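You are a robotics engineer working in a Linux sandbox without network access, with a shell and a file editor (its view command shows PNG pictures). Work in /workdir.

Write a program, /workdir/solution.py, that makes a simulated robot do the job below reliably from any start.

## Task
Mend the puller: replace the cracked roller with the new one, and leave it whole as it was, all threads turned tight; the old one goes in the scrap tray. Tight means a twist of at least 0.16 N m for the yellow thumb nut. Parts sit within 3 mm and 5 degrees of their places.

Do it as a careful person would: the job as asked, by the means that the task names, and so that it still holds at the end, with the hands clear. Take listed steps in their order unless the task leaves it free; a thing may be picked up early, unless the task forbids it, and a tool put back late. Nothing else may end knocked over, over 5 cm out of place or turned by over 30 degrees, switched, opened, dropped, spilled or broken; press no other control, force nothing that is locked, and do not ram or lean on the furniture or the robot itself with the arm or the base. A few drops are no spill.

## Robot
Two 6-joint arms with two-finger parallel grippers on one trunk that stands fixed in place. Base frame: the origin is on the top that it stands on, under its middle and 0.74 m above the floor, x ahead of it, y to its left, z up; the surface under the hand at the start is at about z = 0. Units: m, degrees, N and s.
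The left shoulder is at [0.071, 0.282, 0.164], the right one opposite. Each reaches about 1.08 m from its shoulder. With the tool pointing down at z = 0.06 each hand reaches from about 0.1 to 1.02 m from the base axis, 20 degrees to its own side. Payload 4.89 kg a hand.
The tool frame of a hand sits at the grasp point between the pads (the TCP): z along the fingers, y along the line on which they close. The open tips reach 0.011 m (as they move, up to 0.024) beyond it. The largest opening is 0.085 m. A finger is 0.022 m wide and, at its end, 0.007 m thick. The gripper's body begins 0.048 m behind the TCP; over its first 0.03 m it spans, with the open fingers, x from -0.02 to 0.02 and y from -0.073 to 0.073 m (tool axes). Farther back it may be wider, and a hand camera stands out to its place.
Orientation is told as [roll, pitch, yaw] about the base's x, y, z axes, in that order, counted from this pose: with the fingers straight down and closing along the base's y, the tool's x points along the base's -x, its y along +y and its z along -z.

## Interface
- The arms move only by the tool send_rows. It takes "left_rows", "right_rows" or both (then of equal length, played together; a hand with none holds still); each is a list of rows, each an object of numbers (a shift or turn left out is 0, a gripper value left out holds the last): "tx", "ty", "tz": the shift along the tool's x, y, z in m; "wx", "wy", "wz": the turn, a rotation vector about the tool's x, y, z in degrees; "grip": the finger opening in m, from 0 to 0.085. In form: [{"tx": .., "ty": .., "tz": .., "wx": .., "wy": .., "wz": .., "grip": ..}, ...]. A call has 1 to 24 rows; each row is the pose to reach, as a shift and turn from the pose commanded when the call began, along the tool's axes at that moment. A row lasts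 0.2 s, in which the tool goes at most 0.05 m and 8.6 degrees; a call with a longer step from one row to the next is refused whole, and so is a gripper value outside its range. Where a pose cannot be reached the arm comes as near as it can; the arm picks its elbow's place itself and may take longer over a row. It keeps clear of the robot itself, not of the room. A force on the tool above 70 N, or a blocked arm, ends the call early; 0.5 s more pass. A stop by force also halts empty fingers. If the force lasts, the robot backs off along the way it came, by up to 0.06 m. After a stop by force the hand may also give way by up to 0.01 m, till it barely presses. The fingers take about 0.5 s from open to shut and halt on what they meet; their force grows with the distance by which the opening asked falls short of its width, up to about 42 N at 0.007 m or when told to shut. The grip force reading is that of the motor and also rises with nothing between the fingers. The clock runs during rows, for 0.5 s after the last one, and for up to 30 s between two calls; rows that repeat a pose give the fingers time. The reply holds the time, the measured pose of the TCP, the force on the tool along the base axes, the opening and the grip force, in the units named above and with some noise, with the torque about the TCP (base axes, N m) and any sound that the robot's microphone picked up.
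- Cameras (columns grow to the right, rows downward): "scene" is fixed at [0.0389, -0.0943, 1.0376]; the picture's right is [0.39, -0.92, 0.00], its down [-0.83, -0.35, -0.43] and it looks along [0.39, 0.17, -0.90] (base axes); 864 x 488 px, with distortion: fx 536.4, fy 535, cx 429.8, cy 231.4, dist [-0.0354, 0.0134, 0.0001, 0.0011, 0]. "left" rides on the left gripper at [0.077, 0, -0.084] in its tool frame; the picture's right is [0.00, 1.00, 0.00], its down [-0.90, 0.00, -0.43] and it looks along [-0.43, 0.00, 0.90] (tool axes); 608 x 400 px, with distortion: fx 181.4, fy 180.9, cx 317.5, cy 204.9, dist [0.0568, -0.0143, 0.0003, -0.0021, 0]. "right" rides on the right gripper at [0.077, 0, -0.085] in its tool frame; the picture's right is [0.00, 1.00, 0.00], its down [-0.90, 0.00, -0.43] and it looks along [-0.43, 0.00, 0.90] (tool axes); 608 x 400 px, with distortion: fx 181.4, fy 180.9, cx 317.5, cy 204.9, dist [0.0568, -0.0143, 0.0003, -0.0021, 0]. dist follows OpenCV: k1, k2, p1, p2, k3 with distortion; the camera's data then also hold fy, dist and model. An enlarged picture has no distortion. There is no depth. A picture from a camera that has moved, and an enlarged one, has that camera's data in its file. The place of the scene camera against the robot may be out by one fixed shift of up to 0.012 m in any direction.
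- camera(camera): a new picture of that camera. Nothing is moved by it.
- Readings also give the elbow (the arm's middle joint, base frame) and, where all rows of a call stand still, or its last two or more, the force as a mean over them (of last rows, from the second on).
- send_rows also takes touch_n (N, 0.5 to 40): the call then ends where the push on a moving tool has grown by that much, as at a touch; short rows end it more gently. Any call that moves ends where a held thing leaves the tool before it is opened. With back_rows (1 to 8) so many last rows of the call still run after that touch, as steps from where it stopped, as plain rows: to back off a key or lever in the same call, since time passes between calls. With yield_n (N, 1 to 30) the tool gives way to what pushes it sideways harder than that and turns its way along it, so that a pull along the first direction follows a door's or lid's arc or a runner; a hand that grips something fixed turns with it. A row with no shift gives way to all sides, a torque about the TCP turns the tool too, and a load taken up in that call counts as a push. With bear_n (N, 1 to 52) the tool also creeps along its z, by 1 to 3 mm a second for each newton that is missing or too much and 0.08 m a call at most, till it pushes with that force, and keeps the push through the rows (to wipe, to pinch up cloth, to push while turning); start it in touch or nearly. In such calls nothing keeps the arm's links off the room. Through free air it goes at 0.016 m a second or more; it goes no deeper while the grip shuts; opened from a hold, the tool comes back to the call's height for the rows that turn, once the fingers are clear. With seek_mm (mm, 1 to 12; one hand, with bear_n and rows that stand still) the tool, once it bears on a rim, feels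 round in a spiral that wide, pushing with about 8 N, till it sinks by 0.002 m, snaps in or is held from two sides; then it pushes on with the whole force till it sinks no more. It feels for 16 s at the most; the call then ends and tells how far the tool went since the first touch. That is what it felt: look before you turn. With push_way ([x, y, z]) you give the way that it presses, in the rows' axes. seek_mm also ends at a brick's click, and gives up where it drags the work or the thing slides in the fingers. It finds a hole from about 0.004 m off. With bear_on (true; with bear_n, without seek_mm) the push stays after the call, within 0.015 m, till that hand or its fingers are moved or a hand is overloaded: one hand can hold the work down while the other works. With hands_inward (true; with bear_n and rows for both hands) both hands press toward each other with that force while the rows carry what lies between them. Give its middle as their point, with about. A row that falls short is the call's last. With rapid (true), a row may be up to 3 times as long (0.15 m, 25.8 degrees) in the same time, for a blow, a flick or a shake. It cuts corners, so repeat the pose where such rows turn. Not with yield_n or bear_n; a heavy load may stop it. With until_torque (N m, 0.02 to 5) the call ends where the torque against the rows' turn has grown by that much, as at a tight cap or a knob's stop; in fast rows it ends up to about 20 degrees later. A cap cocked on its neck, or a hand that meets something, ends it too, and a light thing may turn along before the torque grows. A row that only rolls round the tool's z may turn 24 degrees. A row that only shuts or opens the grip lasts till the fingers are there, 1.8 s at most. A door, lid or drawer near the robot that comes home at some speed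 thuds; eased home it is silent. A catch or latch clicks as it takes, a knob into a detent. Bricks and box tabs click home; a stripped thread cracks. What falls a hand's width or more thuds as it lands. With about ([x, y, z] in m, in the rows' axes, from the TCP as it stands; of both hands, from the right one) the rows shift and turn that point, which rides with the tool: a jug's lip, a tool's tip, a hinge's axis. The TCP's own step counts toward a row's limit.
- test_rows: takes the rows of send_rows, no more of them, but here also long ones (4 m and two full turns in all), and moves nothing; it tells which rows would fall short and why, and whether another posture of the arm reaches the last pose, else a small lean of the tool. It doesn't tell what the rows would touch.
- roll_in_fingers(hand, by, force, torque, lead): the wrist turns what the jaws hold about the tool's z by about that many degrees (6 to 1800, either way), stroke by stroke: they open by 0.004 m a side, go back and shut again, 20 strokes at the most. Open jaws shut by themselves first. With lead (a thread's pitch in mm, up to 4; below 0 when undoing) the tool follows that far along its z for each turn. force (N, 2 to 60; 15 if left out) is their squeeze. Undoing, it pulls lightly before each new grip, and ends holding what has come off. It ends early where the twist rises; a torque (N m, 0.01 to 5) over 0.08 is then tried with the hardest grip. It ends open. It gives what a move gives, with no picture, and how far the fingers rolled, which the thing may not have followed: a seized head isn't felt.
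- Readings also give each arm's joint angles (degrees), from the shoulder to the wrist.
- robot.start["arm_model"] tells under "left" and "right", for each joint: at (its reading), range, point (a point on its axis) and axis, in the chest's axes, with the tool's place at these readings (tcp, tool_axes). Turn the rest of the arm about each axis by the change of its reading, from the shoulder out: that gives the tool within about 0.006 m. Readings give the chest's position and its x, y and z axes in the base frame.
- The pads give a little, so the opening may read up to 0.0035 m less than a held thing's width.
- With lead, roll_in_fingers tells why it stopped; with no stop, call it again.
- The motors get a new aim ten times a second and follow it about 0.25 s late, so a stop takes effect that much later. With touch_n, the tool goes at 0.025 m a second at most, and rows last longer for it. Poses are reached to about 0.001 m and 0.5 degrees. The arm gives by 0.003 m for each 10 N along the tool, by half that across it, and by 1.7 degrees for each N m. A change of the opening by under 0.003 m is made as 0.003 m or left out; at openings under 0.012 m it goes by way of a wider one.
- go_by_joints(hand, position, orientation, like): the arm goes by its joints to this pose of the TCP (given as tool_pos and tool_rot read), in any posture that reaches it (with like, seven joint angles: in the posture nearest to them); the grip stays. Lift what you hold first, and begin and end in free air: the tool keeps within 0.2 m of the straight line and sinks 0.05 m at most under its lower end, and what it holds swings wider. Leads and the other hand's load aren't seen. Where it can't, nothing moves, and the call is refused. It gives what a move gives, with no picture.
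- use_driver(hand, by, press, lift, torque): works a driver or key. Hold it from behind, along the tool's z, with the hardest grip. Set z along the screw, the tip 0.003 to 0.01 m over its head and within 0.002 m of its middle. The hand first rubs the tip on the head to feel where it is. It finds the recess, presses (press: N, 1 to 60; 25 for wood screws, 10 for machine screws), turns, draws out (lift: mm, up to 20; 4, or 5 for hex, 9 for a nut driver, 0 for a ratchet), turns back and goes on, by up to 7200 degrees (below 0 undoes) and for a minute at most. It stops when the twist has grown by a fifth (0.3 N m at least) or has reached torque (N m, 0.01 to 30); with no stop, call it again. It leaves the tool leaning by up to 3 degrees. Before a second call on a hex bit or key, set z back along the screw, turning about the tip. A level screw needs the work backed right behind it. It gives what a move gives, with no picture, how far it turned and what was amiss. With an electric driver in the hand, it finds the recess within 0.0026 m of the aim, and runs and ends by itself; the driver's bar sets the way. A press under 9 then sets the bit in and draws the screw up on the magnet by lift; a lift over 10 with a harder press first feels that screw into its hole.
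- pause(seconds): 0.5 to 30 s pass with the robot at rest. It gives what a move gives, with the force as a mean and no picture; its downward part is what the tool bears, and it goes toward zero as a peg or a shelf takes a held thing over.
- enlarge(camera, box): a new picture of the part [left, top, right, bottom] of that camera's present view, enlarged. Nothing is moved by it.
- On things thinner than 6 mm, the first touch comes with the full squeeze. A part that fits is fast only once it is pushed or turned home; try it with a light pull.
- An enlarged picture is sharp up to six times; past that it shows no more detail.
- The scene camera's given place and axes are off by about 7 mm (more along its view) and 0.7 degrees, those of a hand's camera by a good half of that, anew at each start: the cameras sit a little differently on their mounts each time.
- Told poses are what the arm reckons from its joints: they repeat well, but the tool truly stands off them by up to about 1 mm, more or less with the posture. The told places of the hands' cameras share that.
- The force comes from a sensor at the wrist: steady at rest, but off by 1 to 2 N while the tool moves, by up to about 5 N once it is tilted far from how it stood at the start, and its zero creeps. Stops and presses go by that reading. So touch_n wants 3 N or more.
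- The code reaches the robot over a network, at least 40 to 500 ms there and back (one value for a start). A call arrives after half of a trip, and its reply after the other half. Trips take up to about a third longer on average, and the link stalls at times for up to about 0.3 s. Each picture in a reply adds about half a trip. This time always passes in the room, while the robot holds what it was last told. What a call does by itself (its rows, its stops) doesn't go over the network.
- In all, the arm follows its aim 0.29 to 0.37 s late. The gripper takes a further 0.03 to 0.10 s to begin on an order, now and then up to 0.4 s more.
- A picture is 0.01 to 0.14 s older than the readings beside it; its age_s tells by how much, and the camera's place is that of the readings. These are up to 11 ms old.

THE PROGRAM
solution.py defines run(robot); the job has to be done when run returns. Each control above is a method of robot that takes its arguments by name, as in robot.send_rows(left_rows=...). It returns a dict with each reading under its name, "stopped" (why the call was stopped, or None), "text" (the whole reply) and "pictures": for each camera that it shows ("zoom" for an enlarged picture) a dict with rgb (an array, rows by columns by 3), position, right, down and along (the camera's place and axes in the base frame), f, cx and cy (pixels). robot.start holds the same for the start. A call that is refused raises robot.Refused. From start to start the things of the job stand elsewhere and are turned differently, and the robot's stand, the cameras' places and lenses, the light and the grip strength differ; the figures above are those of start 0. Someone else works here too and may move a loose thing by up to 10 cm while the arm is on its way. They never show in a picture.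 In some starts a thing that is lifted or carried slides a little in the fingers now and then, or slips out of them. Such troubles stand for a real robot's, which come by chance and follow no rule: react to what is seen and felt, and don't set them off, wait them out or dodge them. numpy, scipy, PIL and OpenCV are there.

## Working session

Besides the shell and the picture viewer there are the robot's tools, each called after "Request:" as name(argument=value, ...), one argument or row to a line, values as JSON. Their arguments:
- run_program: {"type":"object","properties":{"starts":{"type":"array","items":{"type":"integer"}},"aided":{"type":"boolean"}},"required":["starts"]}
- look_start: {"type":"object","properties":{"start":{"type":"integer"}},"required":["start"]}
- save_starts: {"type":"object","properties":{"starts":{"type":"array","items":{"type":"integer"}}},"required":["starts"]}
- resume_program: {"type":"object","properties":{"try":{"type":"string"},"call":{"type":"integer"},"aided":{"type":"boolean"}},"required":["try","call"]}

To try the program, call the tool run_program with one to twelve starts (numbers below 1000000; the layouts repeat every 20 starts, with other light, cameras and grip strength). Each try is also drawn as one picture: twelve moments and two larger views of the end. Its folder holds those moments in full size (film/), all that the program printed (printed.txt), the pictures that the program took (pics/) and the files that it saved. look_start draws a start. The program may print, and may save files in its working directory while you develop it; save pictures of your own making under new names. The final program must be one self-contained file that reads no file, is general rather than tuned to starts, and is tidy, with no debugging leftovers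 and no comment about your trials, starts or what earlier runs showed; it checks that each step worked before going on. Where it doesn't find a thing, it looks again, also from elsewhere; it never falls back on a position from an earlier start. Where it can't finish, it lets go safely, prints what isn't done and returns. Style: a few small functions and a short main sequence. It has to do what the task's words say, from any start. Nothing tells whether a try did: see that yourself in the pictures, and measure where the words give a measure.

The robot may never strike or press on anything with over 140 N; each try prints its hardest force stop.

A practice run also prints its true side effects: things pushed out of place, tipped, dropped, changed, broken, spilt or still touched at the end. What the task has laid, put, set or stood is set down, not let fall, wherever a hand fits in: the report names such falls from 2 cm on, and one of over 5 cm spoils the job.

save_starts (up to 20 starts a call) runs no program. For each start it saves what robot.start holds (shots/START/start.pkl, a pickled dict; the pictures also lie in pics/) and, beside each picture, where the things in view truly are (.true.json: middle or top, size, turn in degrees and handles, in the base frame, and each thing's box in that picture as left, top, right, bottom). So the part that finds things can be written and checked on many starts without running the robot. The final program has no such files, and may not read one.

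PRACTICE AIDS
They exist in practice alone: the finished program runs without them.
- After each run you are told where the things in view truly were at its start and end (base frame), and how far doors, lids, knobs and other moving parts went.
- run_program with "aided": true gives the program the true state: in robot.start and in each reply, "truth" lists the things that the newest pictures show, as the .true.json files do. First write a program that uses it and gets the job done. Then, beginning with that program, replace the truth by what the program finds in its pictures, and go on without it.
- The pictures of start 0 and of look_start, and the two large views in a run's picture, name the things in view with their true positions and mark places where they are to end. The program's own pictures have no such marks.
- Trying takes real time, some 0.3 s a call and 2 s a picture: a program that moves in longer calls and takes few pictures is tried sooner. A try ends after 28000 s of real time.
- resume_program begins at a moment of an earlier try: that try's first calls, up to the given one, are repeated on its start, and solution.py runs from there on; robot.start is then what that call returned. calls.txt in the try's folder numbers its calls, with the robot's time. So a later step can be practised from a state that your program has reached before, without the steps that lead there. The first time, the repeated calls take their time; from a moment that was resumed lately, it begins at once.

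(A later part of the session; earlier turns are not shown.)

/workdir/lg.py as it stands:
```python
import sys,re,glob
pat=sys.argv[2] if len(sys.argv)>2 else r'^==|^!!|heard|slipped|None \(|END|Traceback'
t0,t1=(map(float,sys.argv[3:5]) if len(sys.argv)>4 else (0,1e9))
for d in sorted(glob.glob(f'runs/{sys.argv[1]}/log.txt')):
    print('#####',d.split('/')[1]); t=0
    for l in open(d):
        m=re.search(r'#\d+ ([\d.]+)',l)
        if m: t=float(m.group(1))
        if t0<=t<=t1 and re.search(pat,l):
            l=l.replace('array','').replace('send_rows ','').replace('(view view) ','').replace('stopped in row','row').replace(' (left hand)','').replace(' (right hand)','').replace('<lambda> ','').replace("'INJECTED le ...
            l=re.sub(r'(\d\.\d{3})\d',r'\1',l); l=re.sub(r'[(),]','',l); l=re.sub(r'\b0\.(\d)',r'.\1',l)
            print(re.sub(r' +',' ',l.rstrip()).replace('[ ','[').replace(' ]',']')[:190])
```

```bash
cd /workdir && python lg.py 056_start318 'fit|choose|#|!!' 330 1300 | grep -v 'fasten\|fit_fl\|^ tq\|roll_in\|.098\] ->\|off_seat' | cut -c1-160 | head -90
```

```text
##### 056_start318
== #189 356.9 lay left [-.010 .163 0.]
 choose left nut [-.010 .163 0.] <42> -> [-.010 .163 .027 0. .110 -30.]
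 #195 374.1 left [-.009 .163 .027] [-.1 .2 -29.8] op .03 row 18: TOUCH []
== #196 375.4 pick left flange
 choose left flange [.149 .124 .097] [.149 .124 .119 0. 0. -90.] [.149 .124 .119 0. 0. 90.] cost -> [.149 .124 .119 0. 0. -90.]
 fit 23 flange 1 guess [.149 .124 .097] -> [.149 .123 .097] [.01 -.01 1.] .37 [.15 .124 .098] -90.0 0 .0
== #249 418.4 lay left [.229 .183 0.]
 choose left flange [.229 .183 0.] <42> -> [.229 .183 .029 0. -.404 -45.]
 #253 428.2 left [.202 .163 .18] [.1 -.3 -60.1] op .080 INJECTED drop ['heard: thud']
!! lay the flange slipped out of the fingers
== #253 428.2 pick left flange
 fit 25 flange 2 guess [.149 .124 .097] -> [.149 .125 .092] [-.81 .59 .03] .3 [.278 .206 .008] -81.0 180 3.4
 fit 26 flange 2 guess [.276 .21 .006] -> [.278 .206 .008] [.04 .02 -1.] .45 [.278 .206 .008] -81.0 180 3.9
 choose left flange [.278 .206 .008] <126> cost -> [.274 .205 .026 0. -20. 15.]
 fit 27 flange 1 guess [.278 .206 .008] -> [.277 .205 .008] [.04 .02 -1.] .47 [.278 .206 .008] -81.0 180 .0
== #322 488.7 lay left [.249 .023 0.]
 choose left flange [.249 .023 0.] <42> -> [.245 .006 .036 0. 63. -105.]
 #331 515.4 left [.245 .006 .035] [.2 62.9 -105.1] op .057 row 10: TOUCH []
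== #337 527.3 pick right cracked
 fit 29 cracked 2 guess [.150 .123 .07] -> [.149 .123 .069] [-0. .01 1.] .37 [.15 .124 .07] -90.0 0 2.1
 choose right cracked [.149 .123 .069] [.149 .123 .087 0. 0. -90.] [.149 .123 .087 0. 0. 90.] cost -> [.149 .123 .087 0. 0. 90.]
 fit 30 cracked 1 guess [.149 .123 .069] -> [.150 .124 .069] [-0. .01 1.] .46 [.15 .124 .07] -90.0 0 .0
== #367 568.9 scrap right
== #372 575.1 lay right [.15 -.168 .004]
 choose right cracked [.15 -.168 .004] <42> -> [.149 -.168 .042 0. -.296 30.]
 #375 577.9 right [.149 -.145 .180] [.2 -.2 59.7] op .080 INJECTED drop ['heard: thud']
!! lay the cracked slipped out of the fingers
!! scrap the cracked slipped out of the fingers
== #375 577.9 pick right cracked
 fit 32 cracked 2 guess [.149 .123 .069] -> None [.157 -.145 .024] -109.0 0 2.4
 fit 33 cracked 2 guess [.156 -.144 .036] -> [.157 -.145 .023] [-.02 -0. 1.] .52 [.157 -.145 .024] -109.0 0 2.3
 choose right cracked [.157 -.145 .023] <84> cost -> [.157 -.145 .041 0. 0. 120.]
 fit 34 cracked 1 guess [.157 -.145 .023] -> [.157 -.144 .023] [-.02 -0. 1.] .61 [.157 -.145 .024] -109.0 0 .0
== #416 635.2 scrap right
== #421 640.8 lay right [.15 -.168 .004]
 choose right cracked [.15 -.168 .004] <42> -> [.150 -.168 .042 0. -.335 135.]
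 #426 648.7 right [.150 -.168 .041] [.1 -.2 135.0] op .049 row 18: TOUCH []
 fit 36 cracked 2 guess [.150 -.168 .023] -> [.150 -.168 .023] [-0. -0. 1.] .45 [.15 -.168 .024] -94.0 0 1.9
== #448 675.9 pick left new
 fit 38 new 2 guess [.162 .276 .018] -> [.163 .273 .021] [-.02 -0. 1.] .56 [.163 .274 .02] 131.0 0 2.1
 choose left new [.163 .273 .021] <84> cost -> [.164 .271 .040 0. 15. -60.]
 fit 39 new 1 guess [.163 .273 .021] -> [.162 .274 .021] [-.02 -0. 1.] .64 [.163 .274 .02] 131.0 0 .0
== #481 719.3 thread_on left
 choose left new [.149 .123 .07] [.149 .120 .089 0. 15.359 -90.] [.149 .126 .089 0. 15.359 90.] -> [.149 .120 .089 0. 15.359 -90.]
 fit 40 new 1 guess [.149 .123 .160] -> [.149 .121 .157] [0. -.01 1.] .62 [.15 .121 .158] 102.0 1 .1
 choose left new [.149 .123 .07] [.149 .121 .092 0. 15.076 -90.] [.149 .125 .092 0. 15.076 90.] -> [.149 .121 .092 0. 15.076 -90.]
 #501 742.4 left [.148 .121 .126] [-.1 15.6 -121.4] op .048 row 3: TOUCH []
 #505 749.0 left [.148 .121 .125] [.1 14.9 -114.2] op .048 row 4: TOUCH []
 #509 757.4 left [.149 .122 .098] [.0 14.6 -106.2] op .048 row 12: TOUCH []
 fit 41 new 1 guess [.149 .123 .07] -> [.149 .123 .07] [-0. 0. 1.] .54 [.15 .124 .07] 90.0 0 .0
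== #515 766.0 pick left flange
 fit 43 flange 2 guess [.249 .023 .029] -> [.263 .035 .011] [-.05 .3 -.95] .41 [.263 .035 .012] 162.0 159 3.0
 choose left flange [.263 .035 .015] <18> cost -> [.261 .042 .034 0. -40. -80.159]
 fit 44 flange 1 guess [.263 .035 .015] -> [.270 .038 .015] [-.05 .3 -.95] .32 [.263 .035 .012] 162.0 159 .0
== #641 817.2 lay left [.229 .143 0.]
 choose left flange [.229 .143 0.] <42> -> [.224 .124 .032 0. 63. -105.]
 #644 842.6 left [.268 .048 .079] [.1 -39.9 -79.8] op .0 row 4: the held thing left the tool []
!! lay the flange slipped out of the fingers
== #644 842.6 pick left flange
 fit 46 flange 2 guess [.263 .035 .015] -> None [.283 .01 .008] 179.0 180 3.0
 fit 47 flange 2 guess [.282 .006 .006] -> [.283 .010 .007] [.04 .03 -1.] .41 [.283 .01 .008] 179.0 180 2.7
 choose left flange [.283 .010 .008] <126> cost -> [.279 .010 .026 0. -20. 0.]
 fit 48 flange 1 guess [.283 .010 .008] -> None [.283 .01 .008] 179.0 180 .0
!! pick the flange is no longer where it was
== #683 897.1 pick left flange
 fit 50 flange 2 guess [.283 .010 .008] -> [.271 -.006 -.016] [.71 .7 .06] .21 [.283 .01 .008] 179.0 180 3.0
 fit 51 flange 2 guess [.24 -.036 .006] -> [.242 -.033 .007] [-.04 -.01 -1.] .46 [.283 .01 .008] 179.0 180 2.7
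 choose left flange [.242 -.033 .008] <126> cost -> [.235 -.033 .027 0. -40. 0.]
 fit 52 flange 1 guess [.242 -.033 .008] -> [.242 -.034 .008] [-.04 -.01 -1.] .34 [.283 .01 .008] 179.0 180 .0
== #813 956.8 lay left [.229 .183 0.]
 choose left flange [.229 .183 0.] <42> -> [.229 .163 .033 0. 63. -90.]
 #828 997.7 left [.229 .163 .088] [-.3 63.0 -90.2] op .058 row 9: TOUCH []
!! lay something is in the left hand's way
== #923 997.7 lay left [.109 -.036 0.]
 choose left flange [.109 -.036 0.] <42> -> [.119 -.053 .033 0. 63. -60.]
 #936 1039.7 left [.119 -.053 .053] [.6 62.8 -59.5] op .058 row 5: TOUCH []
!! lay the flange found no footing
== #1025 1039.7 lay left [.229 .143 0.]
 choose left flange [.229 .143 0.] <42> -> [.244 .158 .028 0. 75. 45.]
 #1034 1082.4 left [.243 .158 .029] [.5 75.0 45.4] op .058 row 10: TOUCH []
== #1035 1083.6 pick left flange
 fit 54 flange 2 guess [.229 .143 .030] -> [.243 .159 .007] [0. -0. 1.] .37 [.243 .159 .008] 48.0 0 3.2
 choose left flange [.243 .159 .007] <84> cost -> [.243 .159 .029 0. 0. 0.]
 fit 55 flange 1 guess [.243 .159 .007] -> [.242 .159 .007] [0. -0. 1.] .45 [.243 .159 .008] 48.0 0 .0
== #1067 1131.1 thread_on left
 choose left flange [.149 .123 .098] [.149 .123 .119 0. -.104 -90.] [.149 .123 .119 0. -.104 90.] -> [.149 .123 .119 0. -.104 -90.]
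 #1070 1134.6 left [.243 .159 .18] [.1 .2 .0] op .080 INJECTED drop ['heard: thud']
!! thread_on the flange slipped out of the fingers
== #1070 1134.6 pick left flange
```

```bash
cd /workdir && cat -n core.py | sed -n 1,420p
```

```text
     1	"""Mend the webbing puller: nut and flange off, cracked roller into the tray, new roller, flange and nut on.
     2	
     3	Lengths are in m and angles in degrees. A pose is [x, y, z, roll, lean, yaw], with the yaw counted on past
     4	half a turn, as the wrist winds.
     5	"""
     6	from collections import namedtuple
     7	from itertools import product
     8	
     9	import cv2
    10	import numpy as np
    11	from scipy import ndimage, optimize
    12	from scipy.interpolate import interp1d
    13	from scipy.spatial import cKDTree
    14	from scipy.spatial.transform import Rotation
    15	
    16	# width: where the fingers take the part; hold: the TCP's height over its middle; seat: the height of its middle
    17	# on the shaft; colour: range of hue and of strength; top, bottom: the round edges seen from that side, each as
    18	# its radius, its height behind and its height in front.
    19	Part = namedtuple("Part", "name radius height width hold seat colour top bottom", defaults=[None] * 3)
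    20	NUT = Part("thumb nut", 0.015, 0.016, 0.030, 0.019, 0.114, (60, 115, 0.22, 9),
    21	           ((0.00425, 0.008, 0.008), (0.0146, 0.008, 0.008), (0.0146, 0.008, -0.0037)),
    22	           ((0.00425, 0.008, 0.008), (0.0088, 0.008, 0.008), (0.0146, 0.0037, -0.008)))
    23	FLANGE = Part("guide flange", 0.029, 0.016, 0.025, 0.0215, 0.098, (215, 265, 0.2, 9),
    24	              ((0.0046, 0.0077, 0.008), (0.0127, 0.0076, 0.0076), (0.029, -0.0046, -0.0068)),
    25	              ((0.0046, 0.0077, 0.008), (0.0046, 0.0077, 0.008), (0.029, 0.0076, 0.0054)))
    26	ROLLER_END = ((0.0135, 0.02, 0.02), (0.025, 0.0185, -0.0185))
    27	NEW = Part("new roller", 0.025, 0.04, 0.05, 0.018, 0.07, (13, 55, 0.42, 9), ROLLER_END, ROLLER_END)
    28	OLD = NEW._replace(name="cracked roller", colour=(10, 50, 0.08, 0.42))
    29	PINCH = Part("pinch roller", 0.0205, 0, 0, 0, 0.087, top=((0.0205, 0, 0),))
    30	TRAY = Part("scrap tray", 0.06, 0.03, 0, 0, 0, (-15, 14, 0.25, 9))
    31	
    32	PINCH_OFFSET = 0.046  # from the shaft to the pinch roller's axis
    33	STUD_TIP = 0.120      # height of the shaft's threaded end
    34	HEXAGON = 0.034       # how far the roller slides on the shaft's hexagon
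    35	THREAD = 0.008        # how far the nut travels on it
    36	PITCH_MM = 1.25
    37	TRAY_FLOOR = 0.004
    38	TRAVEL = 0.18         # TCP height at which a held part clears the puller
    39	BACKDROP = 0.13       # from this far behind the shaft on, things may be as tall as the leaflet
    40	LEAFLET_TOP = 0.27
    41	TIGHT = 0.17          # N m that the nut has to hold against, with a margin
    42	UP = np.array([0.0, 0.0, 1.0])
    43	YAWS = range(-150, 151, 15)
    44	LEANS = (-40, 75)     # how far the hand can lean over the top, camera down and camera up
    45	# Pairs of poses that overlook the top, and a pose out of the way; the right arm mirrors them.
    46	LOOKOUTS = np.array([[[0.30, 0.22, 0.34, 0, 15, 0], [0.30, -0.05, 0.34, 0, 15, 0]],
    47	                     [[0.22, -0.10, 0.35, 0, 15, -90], [0.42, -0.10, 0.35, 0, 15, -90]],
    48	                     [[0.46, 0.32, 0.37, 0, 5, -100], [0.28, 0.28, 0.37, 0, 5, -100]]])
    49	REST = np.array([0.5, 0.29, 0.40, 0, 0, 0])
    50	# Balls (x, y, z, radius) round the fingers, knuckles, camera, body and wrist, in the tool's frame.
    51	HAND = np.array([[0, 0.02, 0.01, 0.008], [0, -0.02, 0.01, 0.008], [0, 0.055, -0.055, 0.02], [0, -0.055, -0.055, 0.02],
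    52	                 [0.08, 0, -0.085, 0.025], [0, 0, -0.12, 0.045], [0, 0, -0.242, 0.06]])
    53	WRIST_LINK, WRIST_OFFSET = 0.1, 0.11  # along and across the plane of the arm
    54	
    55	
    56	class Setback(Exception):
    57	    """A step went wrong; another try may do it."""
    58	
    59	
    60	class Astray(Setback):
    61	    """A part is out of an arm's sight or reach."""
    62	
    63	
    64	def require(condition, trouble):
    65	    if not condition:
    66	        raise Setback(trouble)
    67	
    68	
    69	# ---------------------------------------------------------------- geometry
    70	
    71	def unit(vectors):
    72	    return vectors / np.linalg.norm(vectors, axis=-1, keepdims=True)
    73	
    74	
    75	def heading(angles):
    76	    turn = np.radians(angles)
    77	    return np.stack([np.cos(turn), np.sin(turn), 0 * turn], -1)
    78	
    79	
    80	DIRECTIONS = [UP, -UP, *heading(np.arange(0, 360, 15))]
    81	
    82	
    83	def lattice(middle, reach, pitch):
    84	    ticks = [m + pitch * np.arange(-round(r / pitch), round(r / pitch) + 1) for m, r in zip(middle, reach)]
    85	    return np.stack(np.meshgrid(*ticks, indexing="ij"), -1)
    86	
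    87	
    88	def axes(pose):
    89	    """The tool's x, y and z as columns."""
    90	    return Rotation.from_euler("xyz", pose[3:], degrees=True).as_matrix() @ np.diag([-1.0, 1.0, -1.0])
    91	
    92	
    93	def at_height(pose, z):
    94	    return np.r_[pose[:2], z, pose[3:]]
    95	
    96	
    97	def ways_up(pose, height):
    98	    """Where the hand gets to a height: straight over the pose or, if it leans, back along its fingers."""
    99	    rise, back = max(height - pose[2], 0), -axes(pose)[:, 2]
   100	    ways = [UP, back / back[2]] if rise and 5 < pose[4] < 50 else [UP]
   101	    return [pose + np.r_[rise * way, 0, 0, 0] for way in ways]
   102	
   103	
   104	def righted(pose):
   105	    return np.r_[pose[:4], np.clip(pose[4], -20, 20), pose[5]]
   106	
   107	
   108	def tilt_of(axis):
   109	    return np.degrees(np.arccos(np.clip(axis[2], -1, 1)))
   110	
   111	
   112	def upright_lean(held_axis):
   113	    """The lean of the hand at which a part with this axis in the tool's frame stands upright."""
   114	    return np.degrees(np.arctan2(held_axis[0], 0.3 * abs(held_axis[1]) - held_axis[2]))
   115	
   116	
   117	def held_axis(part, axis, pose):
   118	    """A part's axis in the tool's frame; a roller is the same either way up, so it counts the handier way."""
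   119	    held = axis @ axes(pose)
   120	    return -held if part.top == part.bottom and abs(upright_lean(held) - 45) > 90 else held
   121	
   122	
   123	def resting_height(part, axis):
   124	    """How high the part's middle is over what it stands or lies on."""
   125	    return part.height / 2 * abs(axis[2]) + part.radius * np.hypot(*axis[:2])
   126	
   127	
   128	def grip_pose(part, centre, yaw, lean=0.0):
   129	    """The pose that puts the ends of the pads on the part."""
   130	    slant = np.sin(np.radians(lean))
   131	    pose = np.r_[centre + UP * (part.hold - 0.016 + 0.007 * abs(slant)), 0, lean, yaw]
   132	    pose[:3] -= axes(pose) @ [-0.005 * slant, 0, 0.016]
   133	    return pose
   134	
   135	
   136	# ---------------------------------------------------------------- pictures
   137	
   138	def project(view, points):
   139	    local = (points - view["position"]) @ np.array([view["right"], view["down"], view["along"]]).T
   140	    x, y = np.moveaxis(local[..., :2] / np.maximum(local[..., 2:], 1e-3), -1, 0)
   141	    k1, k2, p1, p2, k3 = view.get("dist", [0] * 5)
   142	    r = np.minimum(x * x + y * y, 4.5)
   143	    bulge = 1 + r * (k1 + r * (k2 + r * k3))
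   144	    u = x * bulge + 2 * p1 * x * y + p2 * (r + 2 * x * x)
   145	    v = y * bulge + 2 * p2 * x * y + p1 * (r + 2 * y * y)
   146	    return np.stack([view["f"] * u + view["cx"], view.get("fy", view["f"]) * v + view["cy"]], -1)
   147	
   148	
   149	def sample(image, view, points, outside=0.0):
   150	    pixels = project(view, points).astype(np.float32).reshape(len(points), -1, 2)
   151	    values = cv2.remap(image.astype(np.float32, copy=False), pixels, None, cv2.INTER_LINEAR, borderValue=[outside] * 4)
   152	    return values.reshape(points.shape[:-1] + image.shape[2:])
   153	
   154	
   155	def remount(view, mount):
   156	    """The view with its camera shifted and turned by the error of its mount."""
   157	    frame = np.array([view["right"], view["down"], view["along"]])
   158	    right, down, along = Rotation.from_rotvec(mount[3:]).as_matrix() @ frame
   159	    return dict(view, position=view["position"] + mount[:3] @ frame, right=right, down=down, along=along)
   160	
   161	
   162	def develop(picture, mount, cast=None):
   163	    """A picture with its log brightness and its tint; the colour cast is its own unless one is given."""
   164	    light = np.log(cv2.GaussianBlur(picture["rgb"].astype(np.float32), (0, 0), 0.8) + 15)
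   165	    tint = light[..., :2] - light[..., 1:]
   166	    cast = np.median(tint, (0, 1)) if cast is None else cast
   167	    return remount(dict(picture, light=light, tint=tint - cast, cast=cast), mount)
   168	
   169	
   170	def coloured(tint, part):
   171	    red, green = np.moveaxis(tint, -1, 0)
   172	    hue, strength = (np.degrees(np.arctan2(green, red)) + 60) % 360 - 60, np.hypot(red, green)
   173	    first, last, palest, deepest = part.colour
   174	    return (first < hue) & (hue < last) & (palest < strength) & (strength < deepest)
   175	
   176	
   177	def sightings(views, part, high=0.18):
   178	    """Places where two views agree on a patch of the part's colour and size, the likeliest first."""
   179	    pitch = 0.006
   180	    cells = lattice((0.27, 0, high / 2), (0.47, 0.78, high / 2 + 0.04), pitch)
   181	    votes = np.min([sample(ndimage.binary_fill_holes(coloured(v["tint"], part)), v, cells) for v in views], 0)
   182	    near, far = (ndimage.gaussian_filter(votes, np.array([k, k, 0.6]) * part.radius / pitch) for k in (0.7, 1.4))
   183	    score = (near - far) * (cells[..., 2] > part.height / 2 - pitch / 2) * (cells[..., 2] < high)
   184	    peaks = (score == ndimage.maximum_filter(score, 9)) & (score > 0.04)
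   185	    return list(cells[peaks][np.argsort(-score[peaks])][:5])
   186	
   187	
   188	def clutter(views):
   189	    """Points of the top over which all the views show an edge at some height."""
   190	    pitch, gaps = 0.005, []
   191	    cells = lattice((0.27, 0, 0.02), (0.47, 0.78, 0.02), pitch)[:, :, ::2]
   192	    for view in views:
   193	        edges = np.hypot(cv2.Sobel(view["light"], -1, 1, 0), cv2.Sobel(view["light"], -1, 0, 1)).max(2) / 8
   194	        gaps.append(sample(cv2.dilate(edges, None), view, cells, outside=1) < 0.05)
   195	    return cells[:, :, 0, :2][~np.any(gaps, 0).all(-1)]
   196	
   197	
   198	def outline(part, centre, axis, view):
   199	    """Points on the edges that a round part shows in the view, and their normals across the line of sight."""
   200	    sight = view["position"] - centre
   201	    axis, rings = (axis, part.top) if axis @ sight > 0 else (-axis, part.bottom)
   202	    across = unit(np.cross(axis, sight))
   203	    out = heading(np.arange(0, 361, 2)) @ np.array([across, np.cross(axis, across), axis])
   204	    loops = []
   205	    for radius, behind, front in rings:
   206	        loop = centre + radius * out + np.where(out @ sight > radius, front, behind)[:, None] * axis
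   207	        run = np.r_[0, np.linalg.norm(np.cross(np.diff(loop, axis=0), sight), axis=1).cumsum()]
   208	        loops.append(interp1d(run, loop, axis=0)(np.linspace(0, run[-1], 64, endpoint=False)))
   209	    normals = np.cross(np.roll(loops, -1, 1) - np.roll(loops, 1, 1), np.array(loops) - view["position"])
   210	    return np.concatenate(loops), unit(np.concatenate(normals))
   211	
   212	
   213	def contrast(view, points, normals, width):
   214	    """How sharply the picture changes across an outline, from 0 to 1."""
   215	    inner, outer = (sample(view["light"], view, points + side * width * normals) for side in (-1, 1))
   216	    step = np.linalg.norm(outer - inner, axis=-1)
   217	    return (step / (step + 0.15)).mean(-1)
   218	
   219	
   220	def search(views, part, centre, axis, reach):
   221	    """Shift the part's outline to where it lies best on edges; gives the match and the place."""
   222	    for pitch, sparse in ((0.002, 3), (0.0007, 1)):
   223	        shifts, match = lattice((0, 0, 0), reach, pitch).reshape(-1, 1, 3), 0
   224	        for view in views:
   225	            points, normals = outline(part, centre, axis, view)
   226	            match = match + contrast(view, points[::sparse] + shifts, normals[::sparse], 0.7 * pitch)
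   227	        centre, reach = centre + shifts[match.argmax(), 0], np.minimum(reach, pitch)
   228	    return match.max(), centre
   229	
   230	
   231	def edge_misses(view, part, centre, axis, span):
   232	    """How far the picture's edges lie off the outline, how clear they are, and how a small move changes that."""
   233	    points, normals = outline(part, centre, axis, view)
   234	    steps = np.linspace(-span, span, 33)
   235	    lines = np.exp(sample(view["light"], view, points[:, None] + steps[:, None] * normals[:, None]))
   236	    edge = np.linalg.norm(np.gradient(lines, steps, axis=1), axis=-1) / lines.mean((1, 2))[:, None] + 1e-3
   237	    swell = np.repeat(np.eye(len(part.top)), 64, 0)
   238	    effect = np.c_[normals, np.cross(points - centre, normals), swell]
   239	    return edge ** 4 @ steps / (edge ** 4).sum(1), edge.max(1) / (edge.max(1) + 400), effect
   240	
   241	
   242	def refine(views, part, centre, axis, reach, tilt):
   243	    """Draw the outline onto the edges beside it, passing over those that don't belong to the part."""
   244	    stiffness = np.diag(0.0002 ** 2 / (np.r_[reach, [tilt] * 3, [1e-4] * len(part.top)] + 1e-7) ** 2)
   245	    for span in (0.0016, 0.0012, 0.0008, 0.0008, 0.0008, 0.0008):
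   246	        miss, clear, effect = map(np.concatenate, zip(*(edge_misses(v, part, centre, axis, span) for v in views)))
   247	        step = np.zeros(len(stiffness))
   248	        for _ in range(5):
   249	            weighted = effect.T * (clear / (1 + ((miss - effect @ step) / (0.4 * span)) ** 2)) ** 2
   250	            step = np.linalg.solve(weighted @ effect + stiffness, weighted @ miss)
   251	        centre, axis = centre + step[:3], Rotation.from_rotvec(step[3:6]).apply(axis)
   252	    return centre, axis
   253	
   254	
   255	def clearness(views, part, centre, axis):
   256	    """How much sharper the pictures are on the part's outline than just beside it."""
   257	    scores = []
   258	    for view in views:
   259	        points, normals = outline(part, centre, axis, view)
   260	        on, *beside = (contrast(view, points + off * normals, normals, 0.0005) for off in (0, -0.0016, 0.0016))
   261	        scores.append(on - np.mean(beside))
   262	    return np.mean(scores)
   263	
   264	
   265	def fit(views, part, guess, reach, directions=(UP,), tilt=0.0):
   266	    """The part's middle and axis within reach (x, y, z) of a guess, or None if it isn't seen there."""
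   267	    rough = sorted(((*search(views, part, guess, axis, reach), axis) for axis in directions), key=lambda r: -r[0])
   268	    fits = [refine(views, part, centre, axis, reach, tilt) for _, centre, axis in rough[:4]]
   269	    best = max(fits, key=lambda found: clearness(views, part, *found))
   270	    return best if clearness(views, part, *best) > 0.2 else None
   271	
   272	
   273	def has_colour(views, part, centre, axis):
   274	    """Whether what fills the outline has the part's colour."""
   275	    fillings = [sample(v["tint"], v, 0.2 * centre + 0.8 * outline(part, centre, axis, v)[0][-64:]) for v in views]
   276	    return coloured(np.median(fillings, 1).mean(0), part)
   277	
   278	
   279	def find_mount(views, seen, height):
   280	    """The nut's place and the error of the camera's mount that make all the views of the nut agree."""
   281	    def misfit(unknown):
   282	        nut = np.r_[unknown[:2], height]
   283	        misses = [(project(remount(view, unknown[2:]), nut) - project(view, point))
   284	                  * np.linalg.norm(point - view["position"]) / view["f"] for view, point in zip(views, seen)]
   285	        return np.r_[np.ravel(misses) / 0.00015, unknown[2:5] / 0.004, unknown[5:] / 0.007]
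   286	
   287	    start = np.r_[np.mean(seen, 0)[:2], np.zeros(6)]
   288	    answer = optimize.least_squares(misfit, start, loss="soft_l1", x_scale=0.001)
   289	    require(np.abs(answer.fun).mean() < 2, "the views of the nut don't agree")
   290	    return answer.x[:2], answer.x[2:]
   291	
   292	
   293	def pinch_bearing(views, shaft):
   294	    """The direction in which the pinch roller stands beside the shaft."""
   295	    def match(bearing):
   296	        centre = np.r_[shaft, PINCH.seat] + PINCH_OFFSET * heading(bearing)
   297	        return sum(contrast(view, *outline(PINCH, centre, UP, view), 0.0012) for view in views)
   298	
   299	    return max(range(-180, 180, 3), key=match)
   300	
   301	
   302	# ---------------------------------------------------------------- an arm
   303	
   304	class Arm:
   305	    """One arm with its camera, and what it has learnt in its own reckoning."""
   306	
   307	    def __init__(self, robot, side):
   308	        self.robot, self.side, self.reply = robot, side, robot.start
   309	        self.sign = 1 if side == "left" else -1
   310	        mirror = np.array([1, self.sign, 1, 1, 1, self.sign])
   311	        self.lookouts, self.rest = mirror * LOOKOUTS, mirror * REST
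   312	        self.base = np.array(robot.start["arm_model"][side]["point"][0])
   313	        self.aim = self.pose()
   314	        self.mount = np.zeros(6)
   315	        self.shaft = self.bearing = self.views = self.clutter = None
   316	        self.load = self.load_centre = self.load_axis = None  # the held part and how it lies in the tool's frame
   317	        self.places = {}                                      # where parts were last known to be
   318	        self.other = None                                     # the other arm
   319	        self.blocked = []                                     # poses that something stood in the way of
   320	
   321	    def read(self, name):
   322	        return np.array(self.reply[f"{self.side}_{name}"], float)
   323	
   324	    def pose(self):
   325	        pose, joints = np.r_[self.read("tool_pos"), self.read("tool_rot")], self.read("joint angles")
   326	        wound = (joints[6] - joints[0]) * self.sign
   327	        pose[5] += 360 * round((wound - pose[5]) / 360)
   328	        return pose
   329	
   330	    def note(self, reply):
   331	        """Keep a reply's readings and notice a part that has left the fingers."""
   332	        self.reply = reply
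   333	        if self.load and (self.read("opening") < 0.01 or "left the tool" in reply["text"]):
   334	            lost, self.load, self.aim = self.load, None, self.pose()
   335	            raise Setback(f"the {lost.name} slipped out of the fingers")
   336	
   337	    def rows(self, poses, **grip):
   338	        frame = axes(self.aim)
   339	        turns = Rotation.from_matrix([frame.T @ axes(pose) for pose in poses]).as_rotvec(degrees=True)
   340	        past_half = turns[:, 2] * (poses[:, 5] - self.aim[5]) > 90 ** 2
   341	        turns[past_half] -= 360 * unit(turns[past_half])
   342	        rows = np.c_[(poses[:, :3] - self.aim[:3]) @ frame, turns].tolist()
   343	        return {f"{self.side}_rows": [dict(zip(("tx", "ty", "tz", "wx", "wy", "wz"), row), **grip) for row in rows]}
   344	
   345	    def move(self, goal, step=0.04, touch_n=None, **grip):
   346	        """Go straight to a pose. With touch_n, stop at a touch and tell whether there was one."""
   347	        change = goal - self.aim
   348	        count = int(max(np.linalg.norm(change[:3]) / step, np.abs(change[3:]).sum() / 8)) + 1
   349	        guard = {"touch_n": touch_n} if touch_n else {}
   350	        for leg in np.array_split(np.linspace(self.aim, goal, count + 1)[1:], (count + 19) // 20):
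   351	            self.note(self.robot.send_rows(**self.rows(leg, **grip), **guard))
   352	            if self.reply["stopped"] or "out of reach" in self.reply["text"]:
   353	                self.aim = self.pose()
   354	                require(touch_n and self.reply["stopped"], f"the {self.side} arm was held up")
   355	                return True
   356	            self.aim = leg[-1]
   357	        return False
   358	
   359	    def lower(self, z, touch_n, step=0.004):
   360	        return self.move(at_height(self.aim, z), step, touch_n)
   361	
   362	    def grip(self, opening):
   363	        self.move(self.aim, grip=opening)
   364	
   365	    def settle(self, goal, slack=(0.0004, 0.0004)):
   366	        """Reach a pose within the slack along the tool's x and y, against the friction of the joints."""
   367	        lead = np.zeros(6)
   368	        for attempt in range(8):
   369	            if attempt:
   370	                self.move(goal + lead + np.r_[0.002 * heading(130.0 * attempt), 0, 0, 0])
   371	            self.move(goal + lead)
   372	            miss = (goal - self.pose())[:2]
   373	            if all(np.abs(miss @ axes(goal)[:2, :2]) < slack):
   374	                break
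   375	            lead[:2] += 0.4 * miss
   376	
   377	    def wiggle(self):
   378	        """Press down while turning to and fro; tells whether the hand sank."""
   379	        before = self.pose()[2]
   380	        poses = self.aim + np.outer([2, 4, 4, 2, 0, -2, -4, -4, -2, 0], [0, 0, 0, 0, 0, 1])
   381	        self.note(self.robot.send_rows(**self.rows(poses), bear_n=15, push_way=(-UP @ axes(self.aim)).tolist()))
   382	        self.aim = self.pose()
   383	        return self.aim[2] < before - 0.001
   384	
   385	    def balls(self, pose, width):
   386	        """Middles and radii of balls round the hand and the end of the forearm."""
   387	        middles = pose[:3] + (HAND[:, :3] + np.outer([1, -1, 0, 0, 0, 0, 0], [0, width / 2, 0])) @ axes(pose).T
   388	        x, y, _ = middles[-1] - self.base
   389	        bearing = np.arctan2(y, x) + self.sign * np.arcsin(min(WRIST_OFFSET / np.hypot(x, y), 1))
   390	        link = unit(np.cross(axes(pose)[:, 2], heading(np.degrees(bearing) + 90)))
   391	        return np.r_[middles, [middles[-1] - WRIST_LINK * link]], np.r_[HAND[:, 3], HAND[-1, 3]]
   392	
   393	    def route(self, goal):
   394	        """The corners of a way up, across and down to a pose, or None if it is out of reach."""
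   395	        behind = self.shaft is not None and max(self.aim[0], goal[0]) > self.shaft[0] + BACKDROP
   396	        height = LEAFLET_TOP + 0.06 if behind else TRAVEL
   397	        for via, over, up in product(([], [self.lookouts[0, 0]]), ways_up(goal, height), ways_up(self.aim, height)):
   398	            corners = [up, righted(up), *via, righted(over), over, goal]
   399	            path = np.concatenate([np.linspace(a, b, 4)[1:] for a, b in zip([self.aim] + corners, corners)])
   400	            verdict = self.robot.test_rows(**self.rows(path))["text"]
   401	            if "every row is in reach" in verdict:
   402	                return corners
   403	            if "no clear posture" in verdict:
   404	                return None
   405	
   406	    def travel(self, goal, short=0.0):
   407	        """Go to a pose by way of free air and feel the way down to it, stopping short of it if asked."""
   408	        corners = self.route(goal)
   409	        require(corners, f"the {self.side} arm finds no way")
   410	        for corner in corners[:-1]:
   411	            if not np.allclose(corner, self.aim):
   412	                self.move(corner, step=0.015 if self.load and self.aim[2] < TRAVEL - 0.001 else 0.04)
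   413	        if not np.allclose(goal, self.aim):
   414	            end = goal + np.r_[short * unit(self.aim[:3] - goal[:3]), 0, 0, 0]
   415	            require(not self.move(end, 0.005, touch_n=10), f"something is in the {self.side} hand's way")
   416	
   417	    def park(self):
   418	        if not np.allclose(self.aim, self.rest):
   419	            self.travel(at_height(self.lookouts[0, 0], self.rest[2]))
   420	            self.move(self.rest)
```

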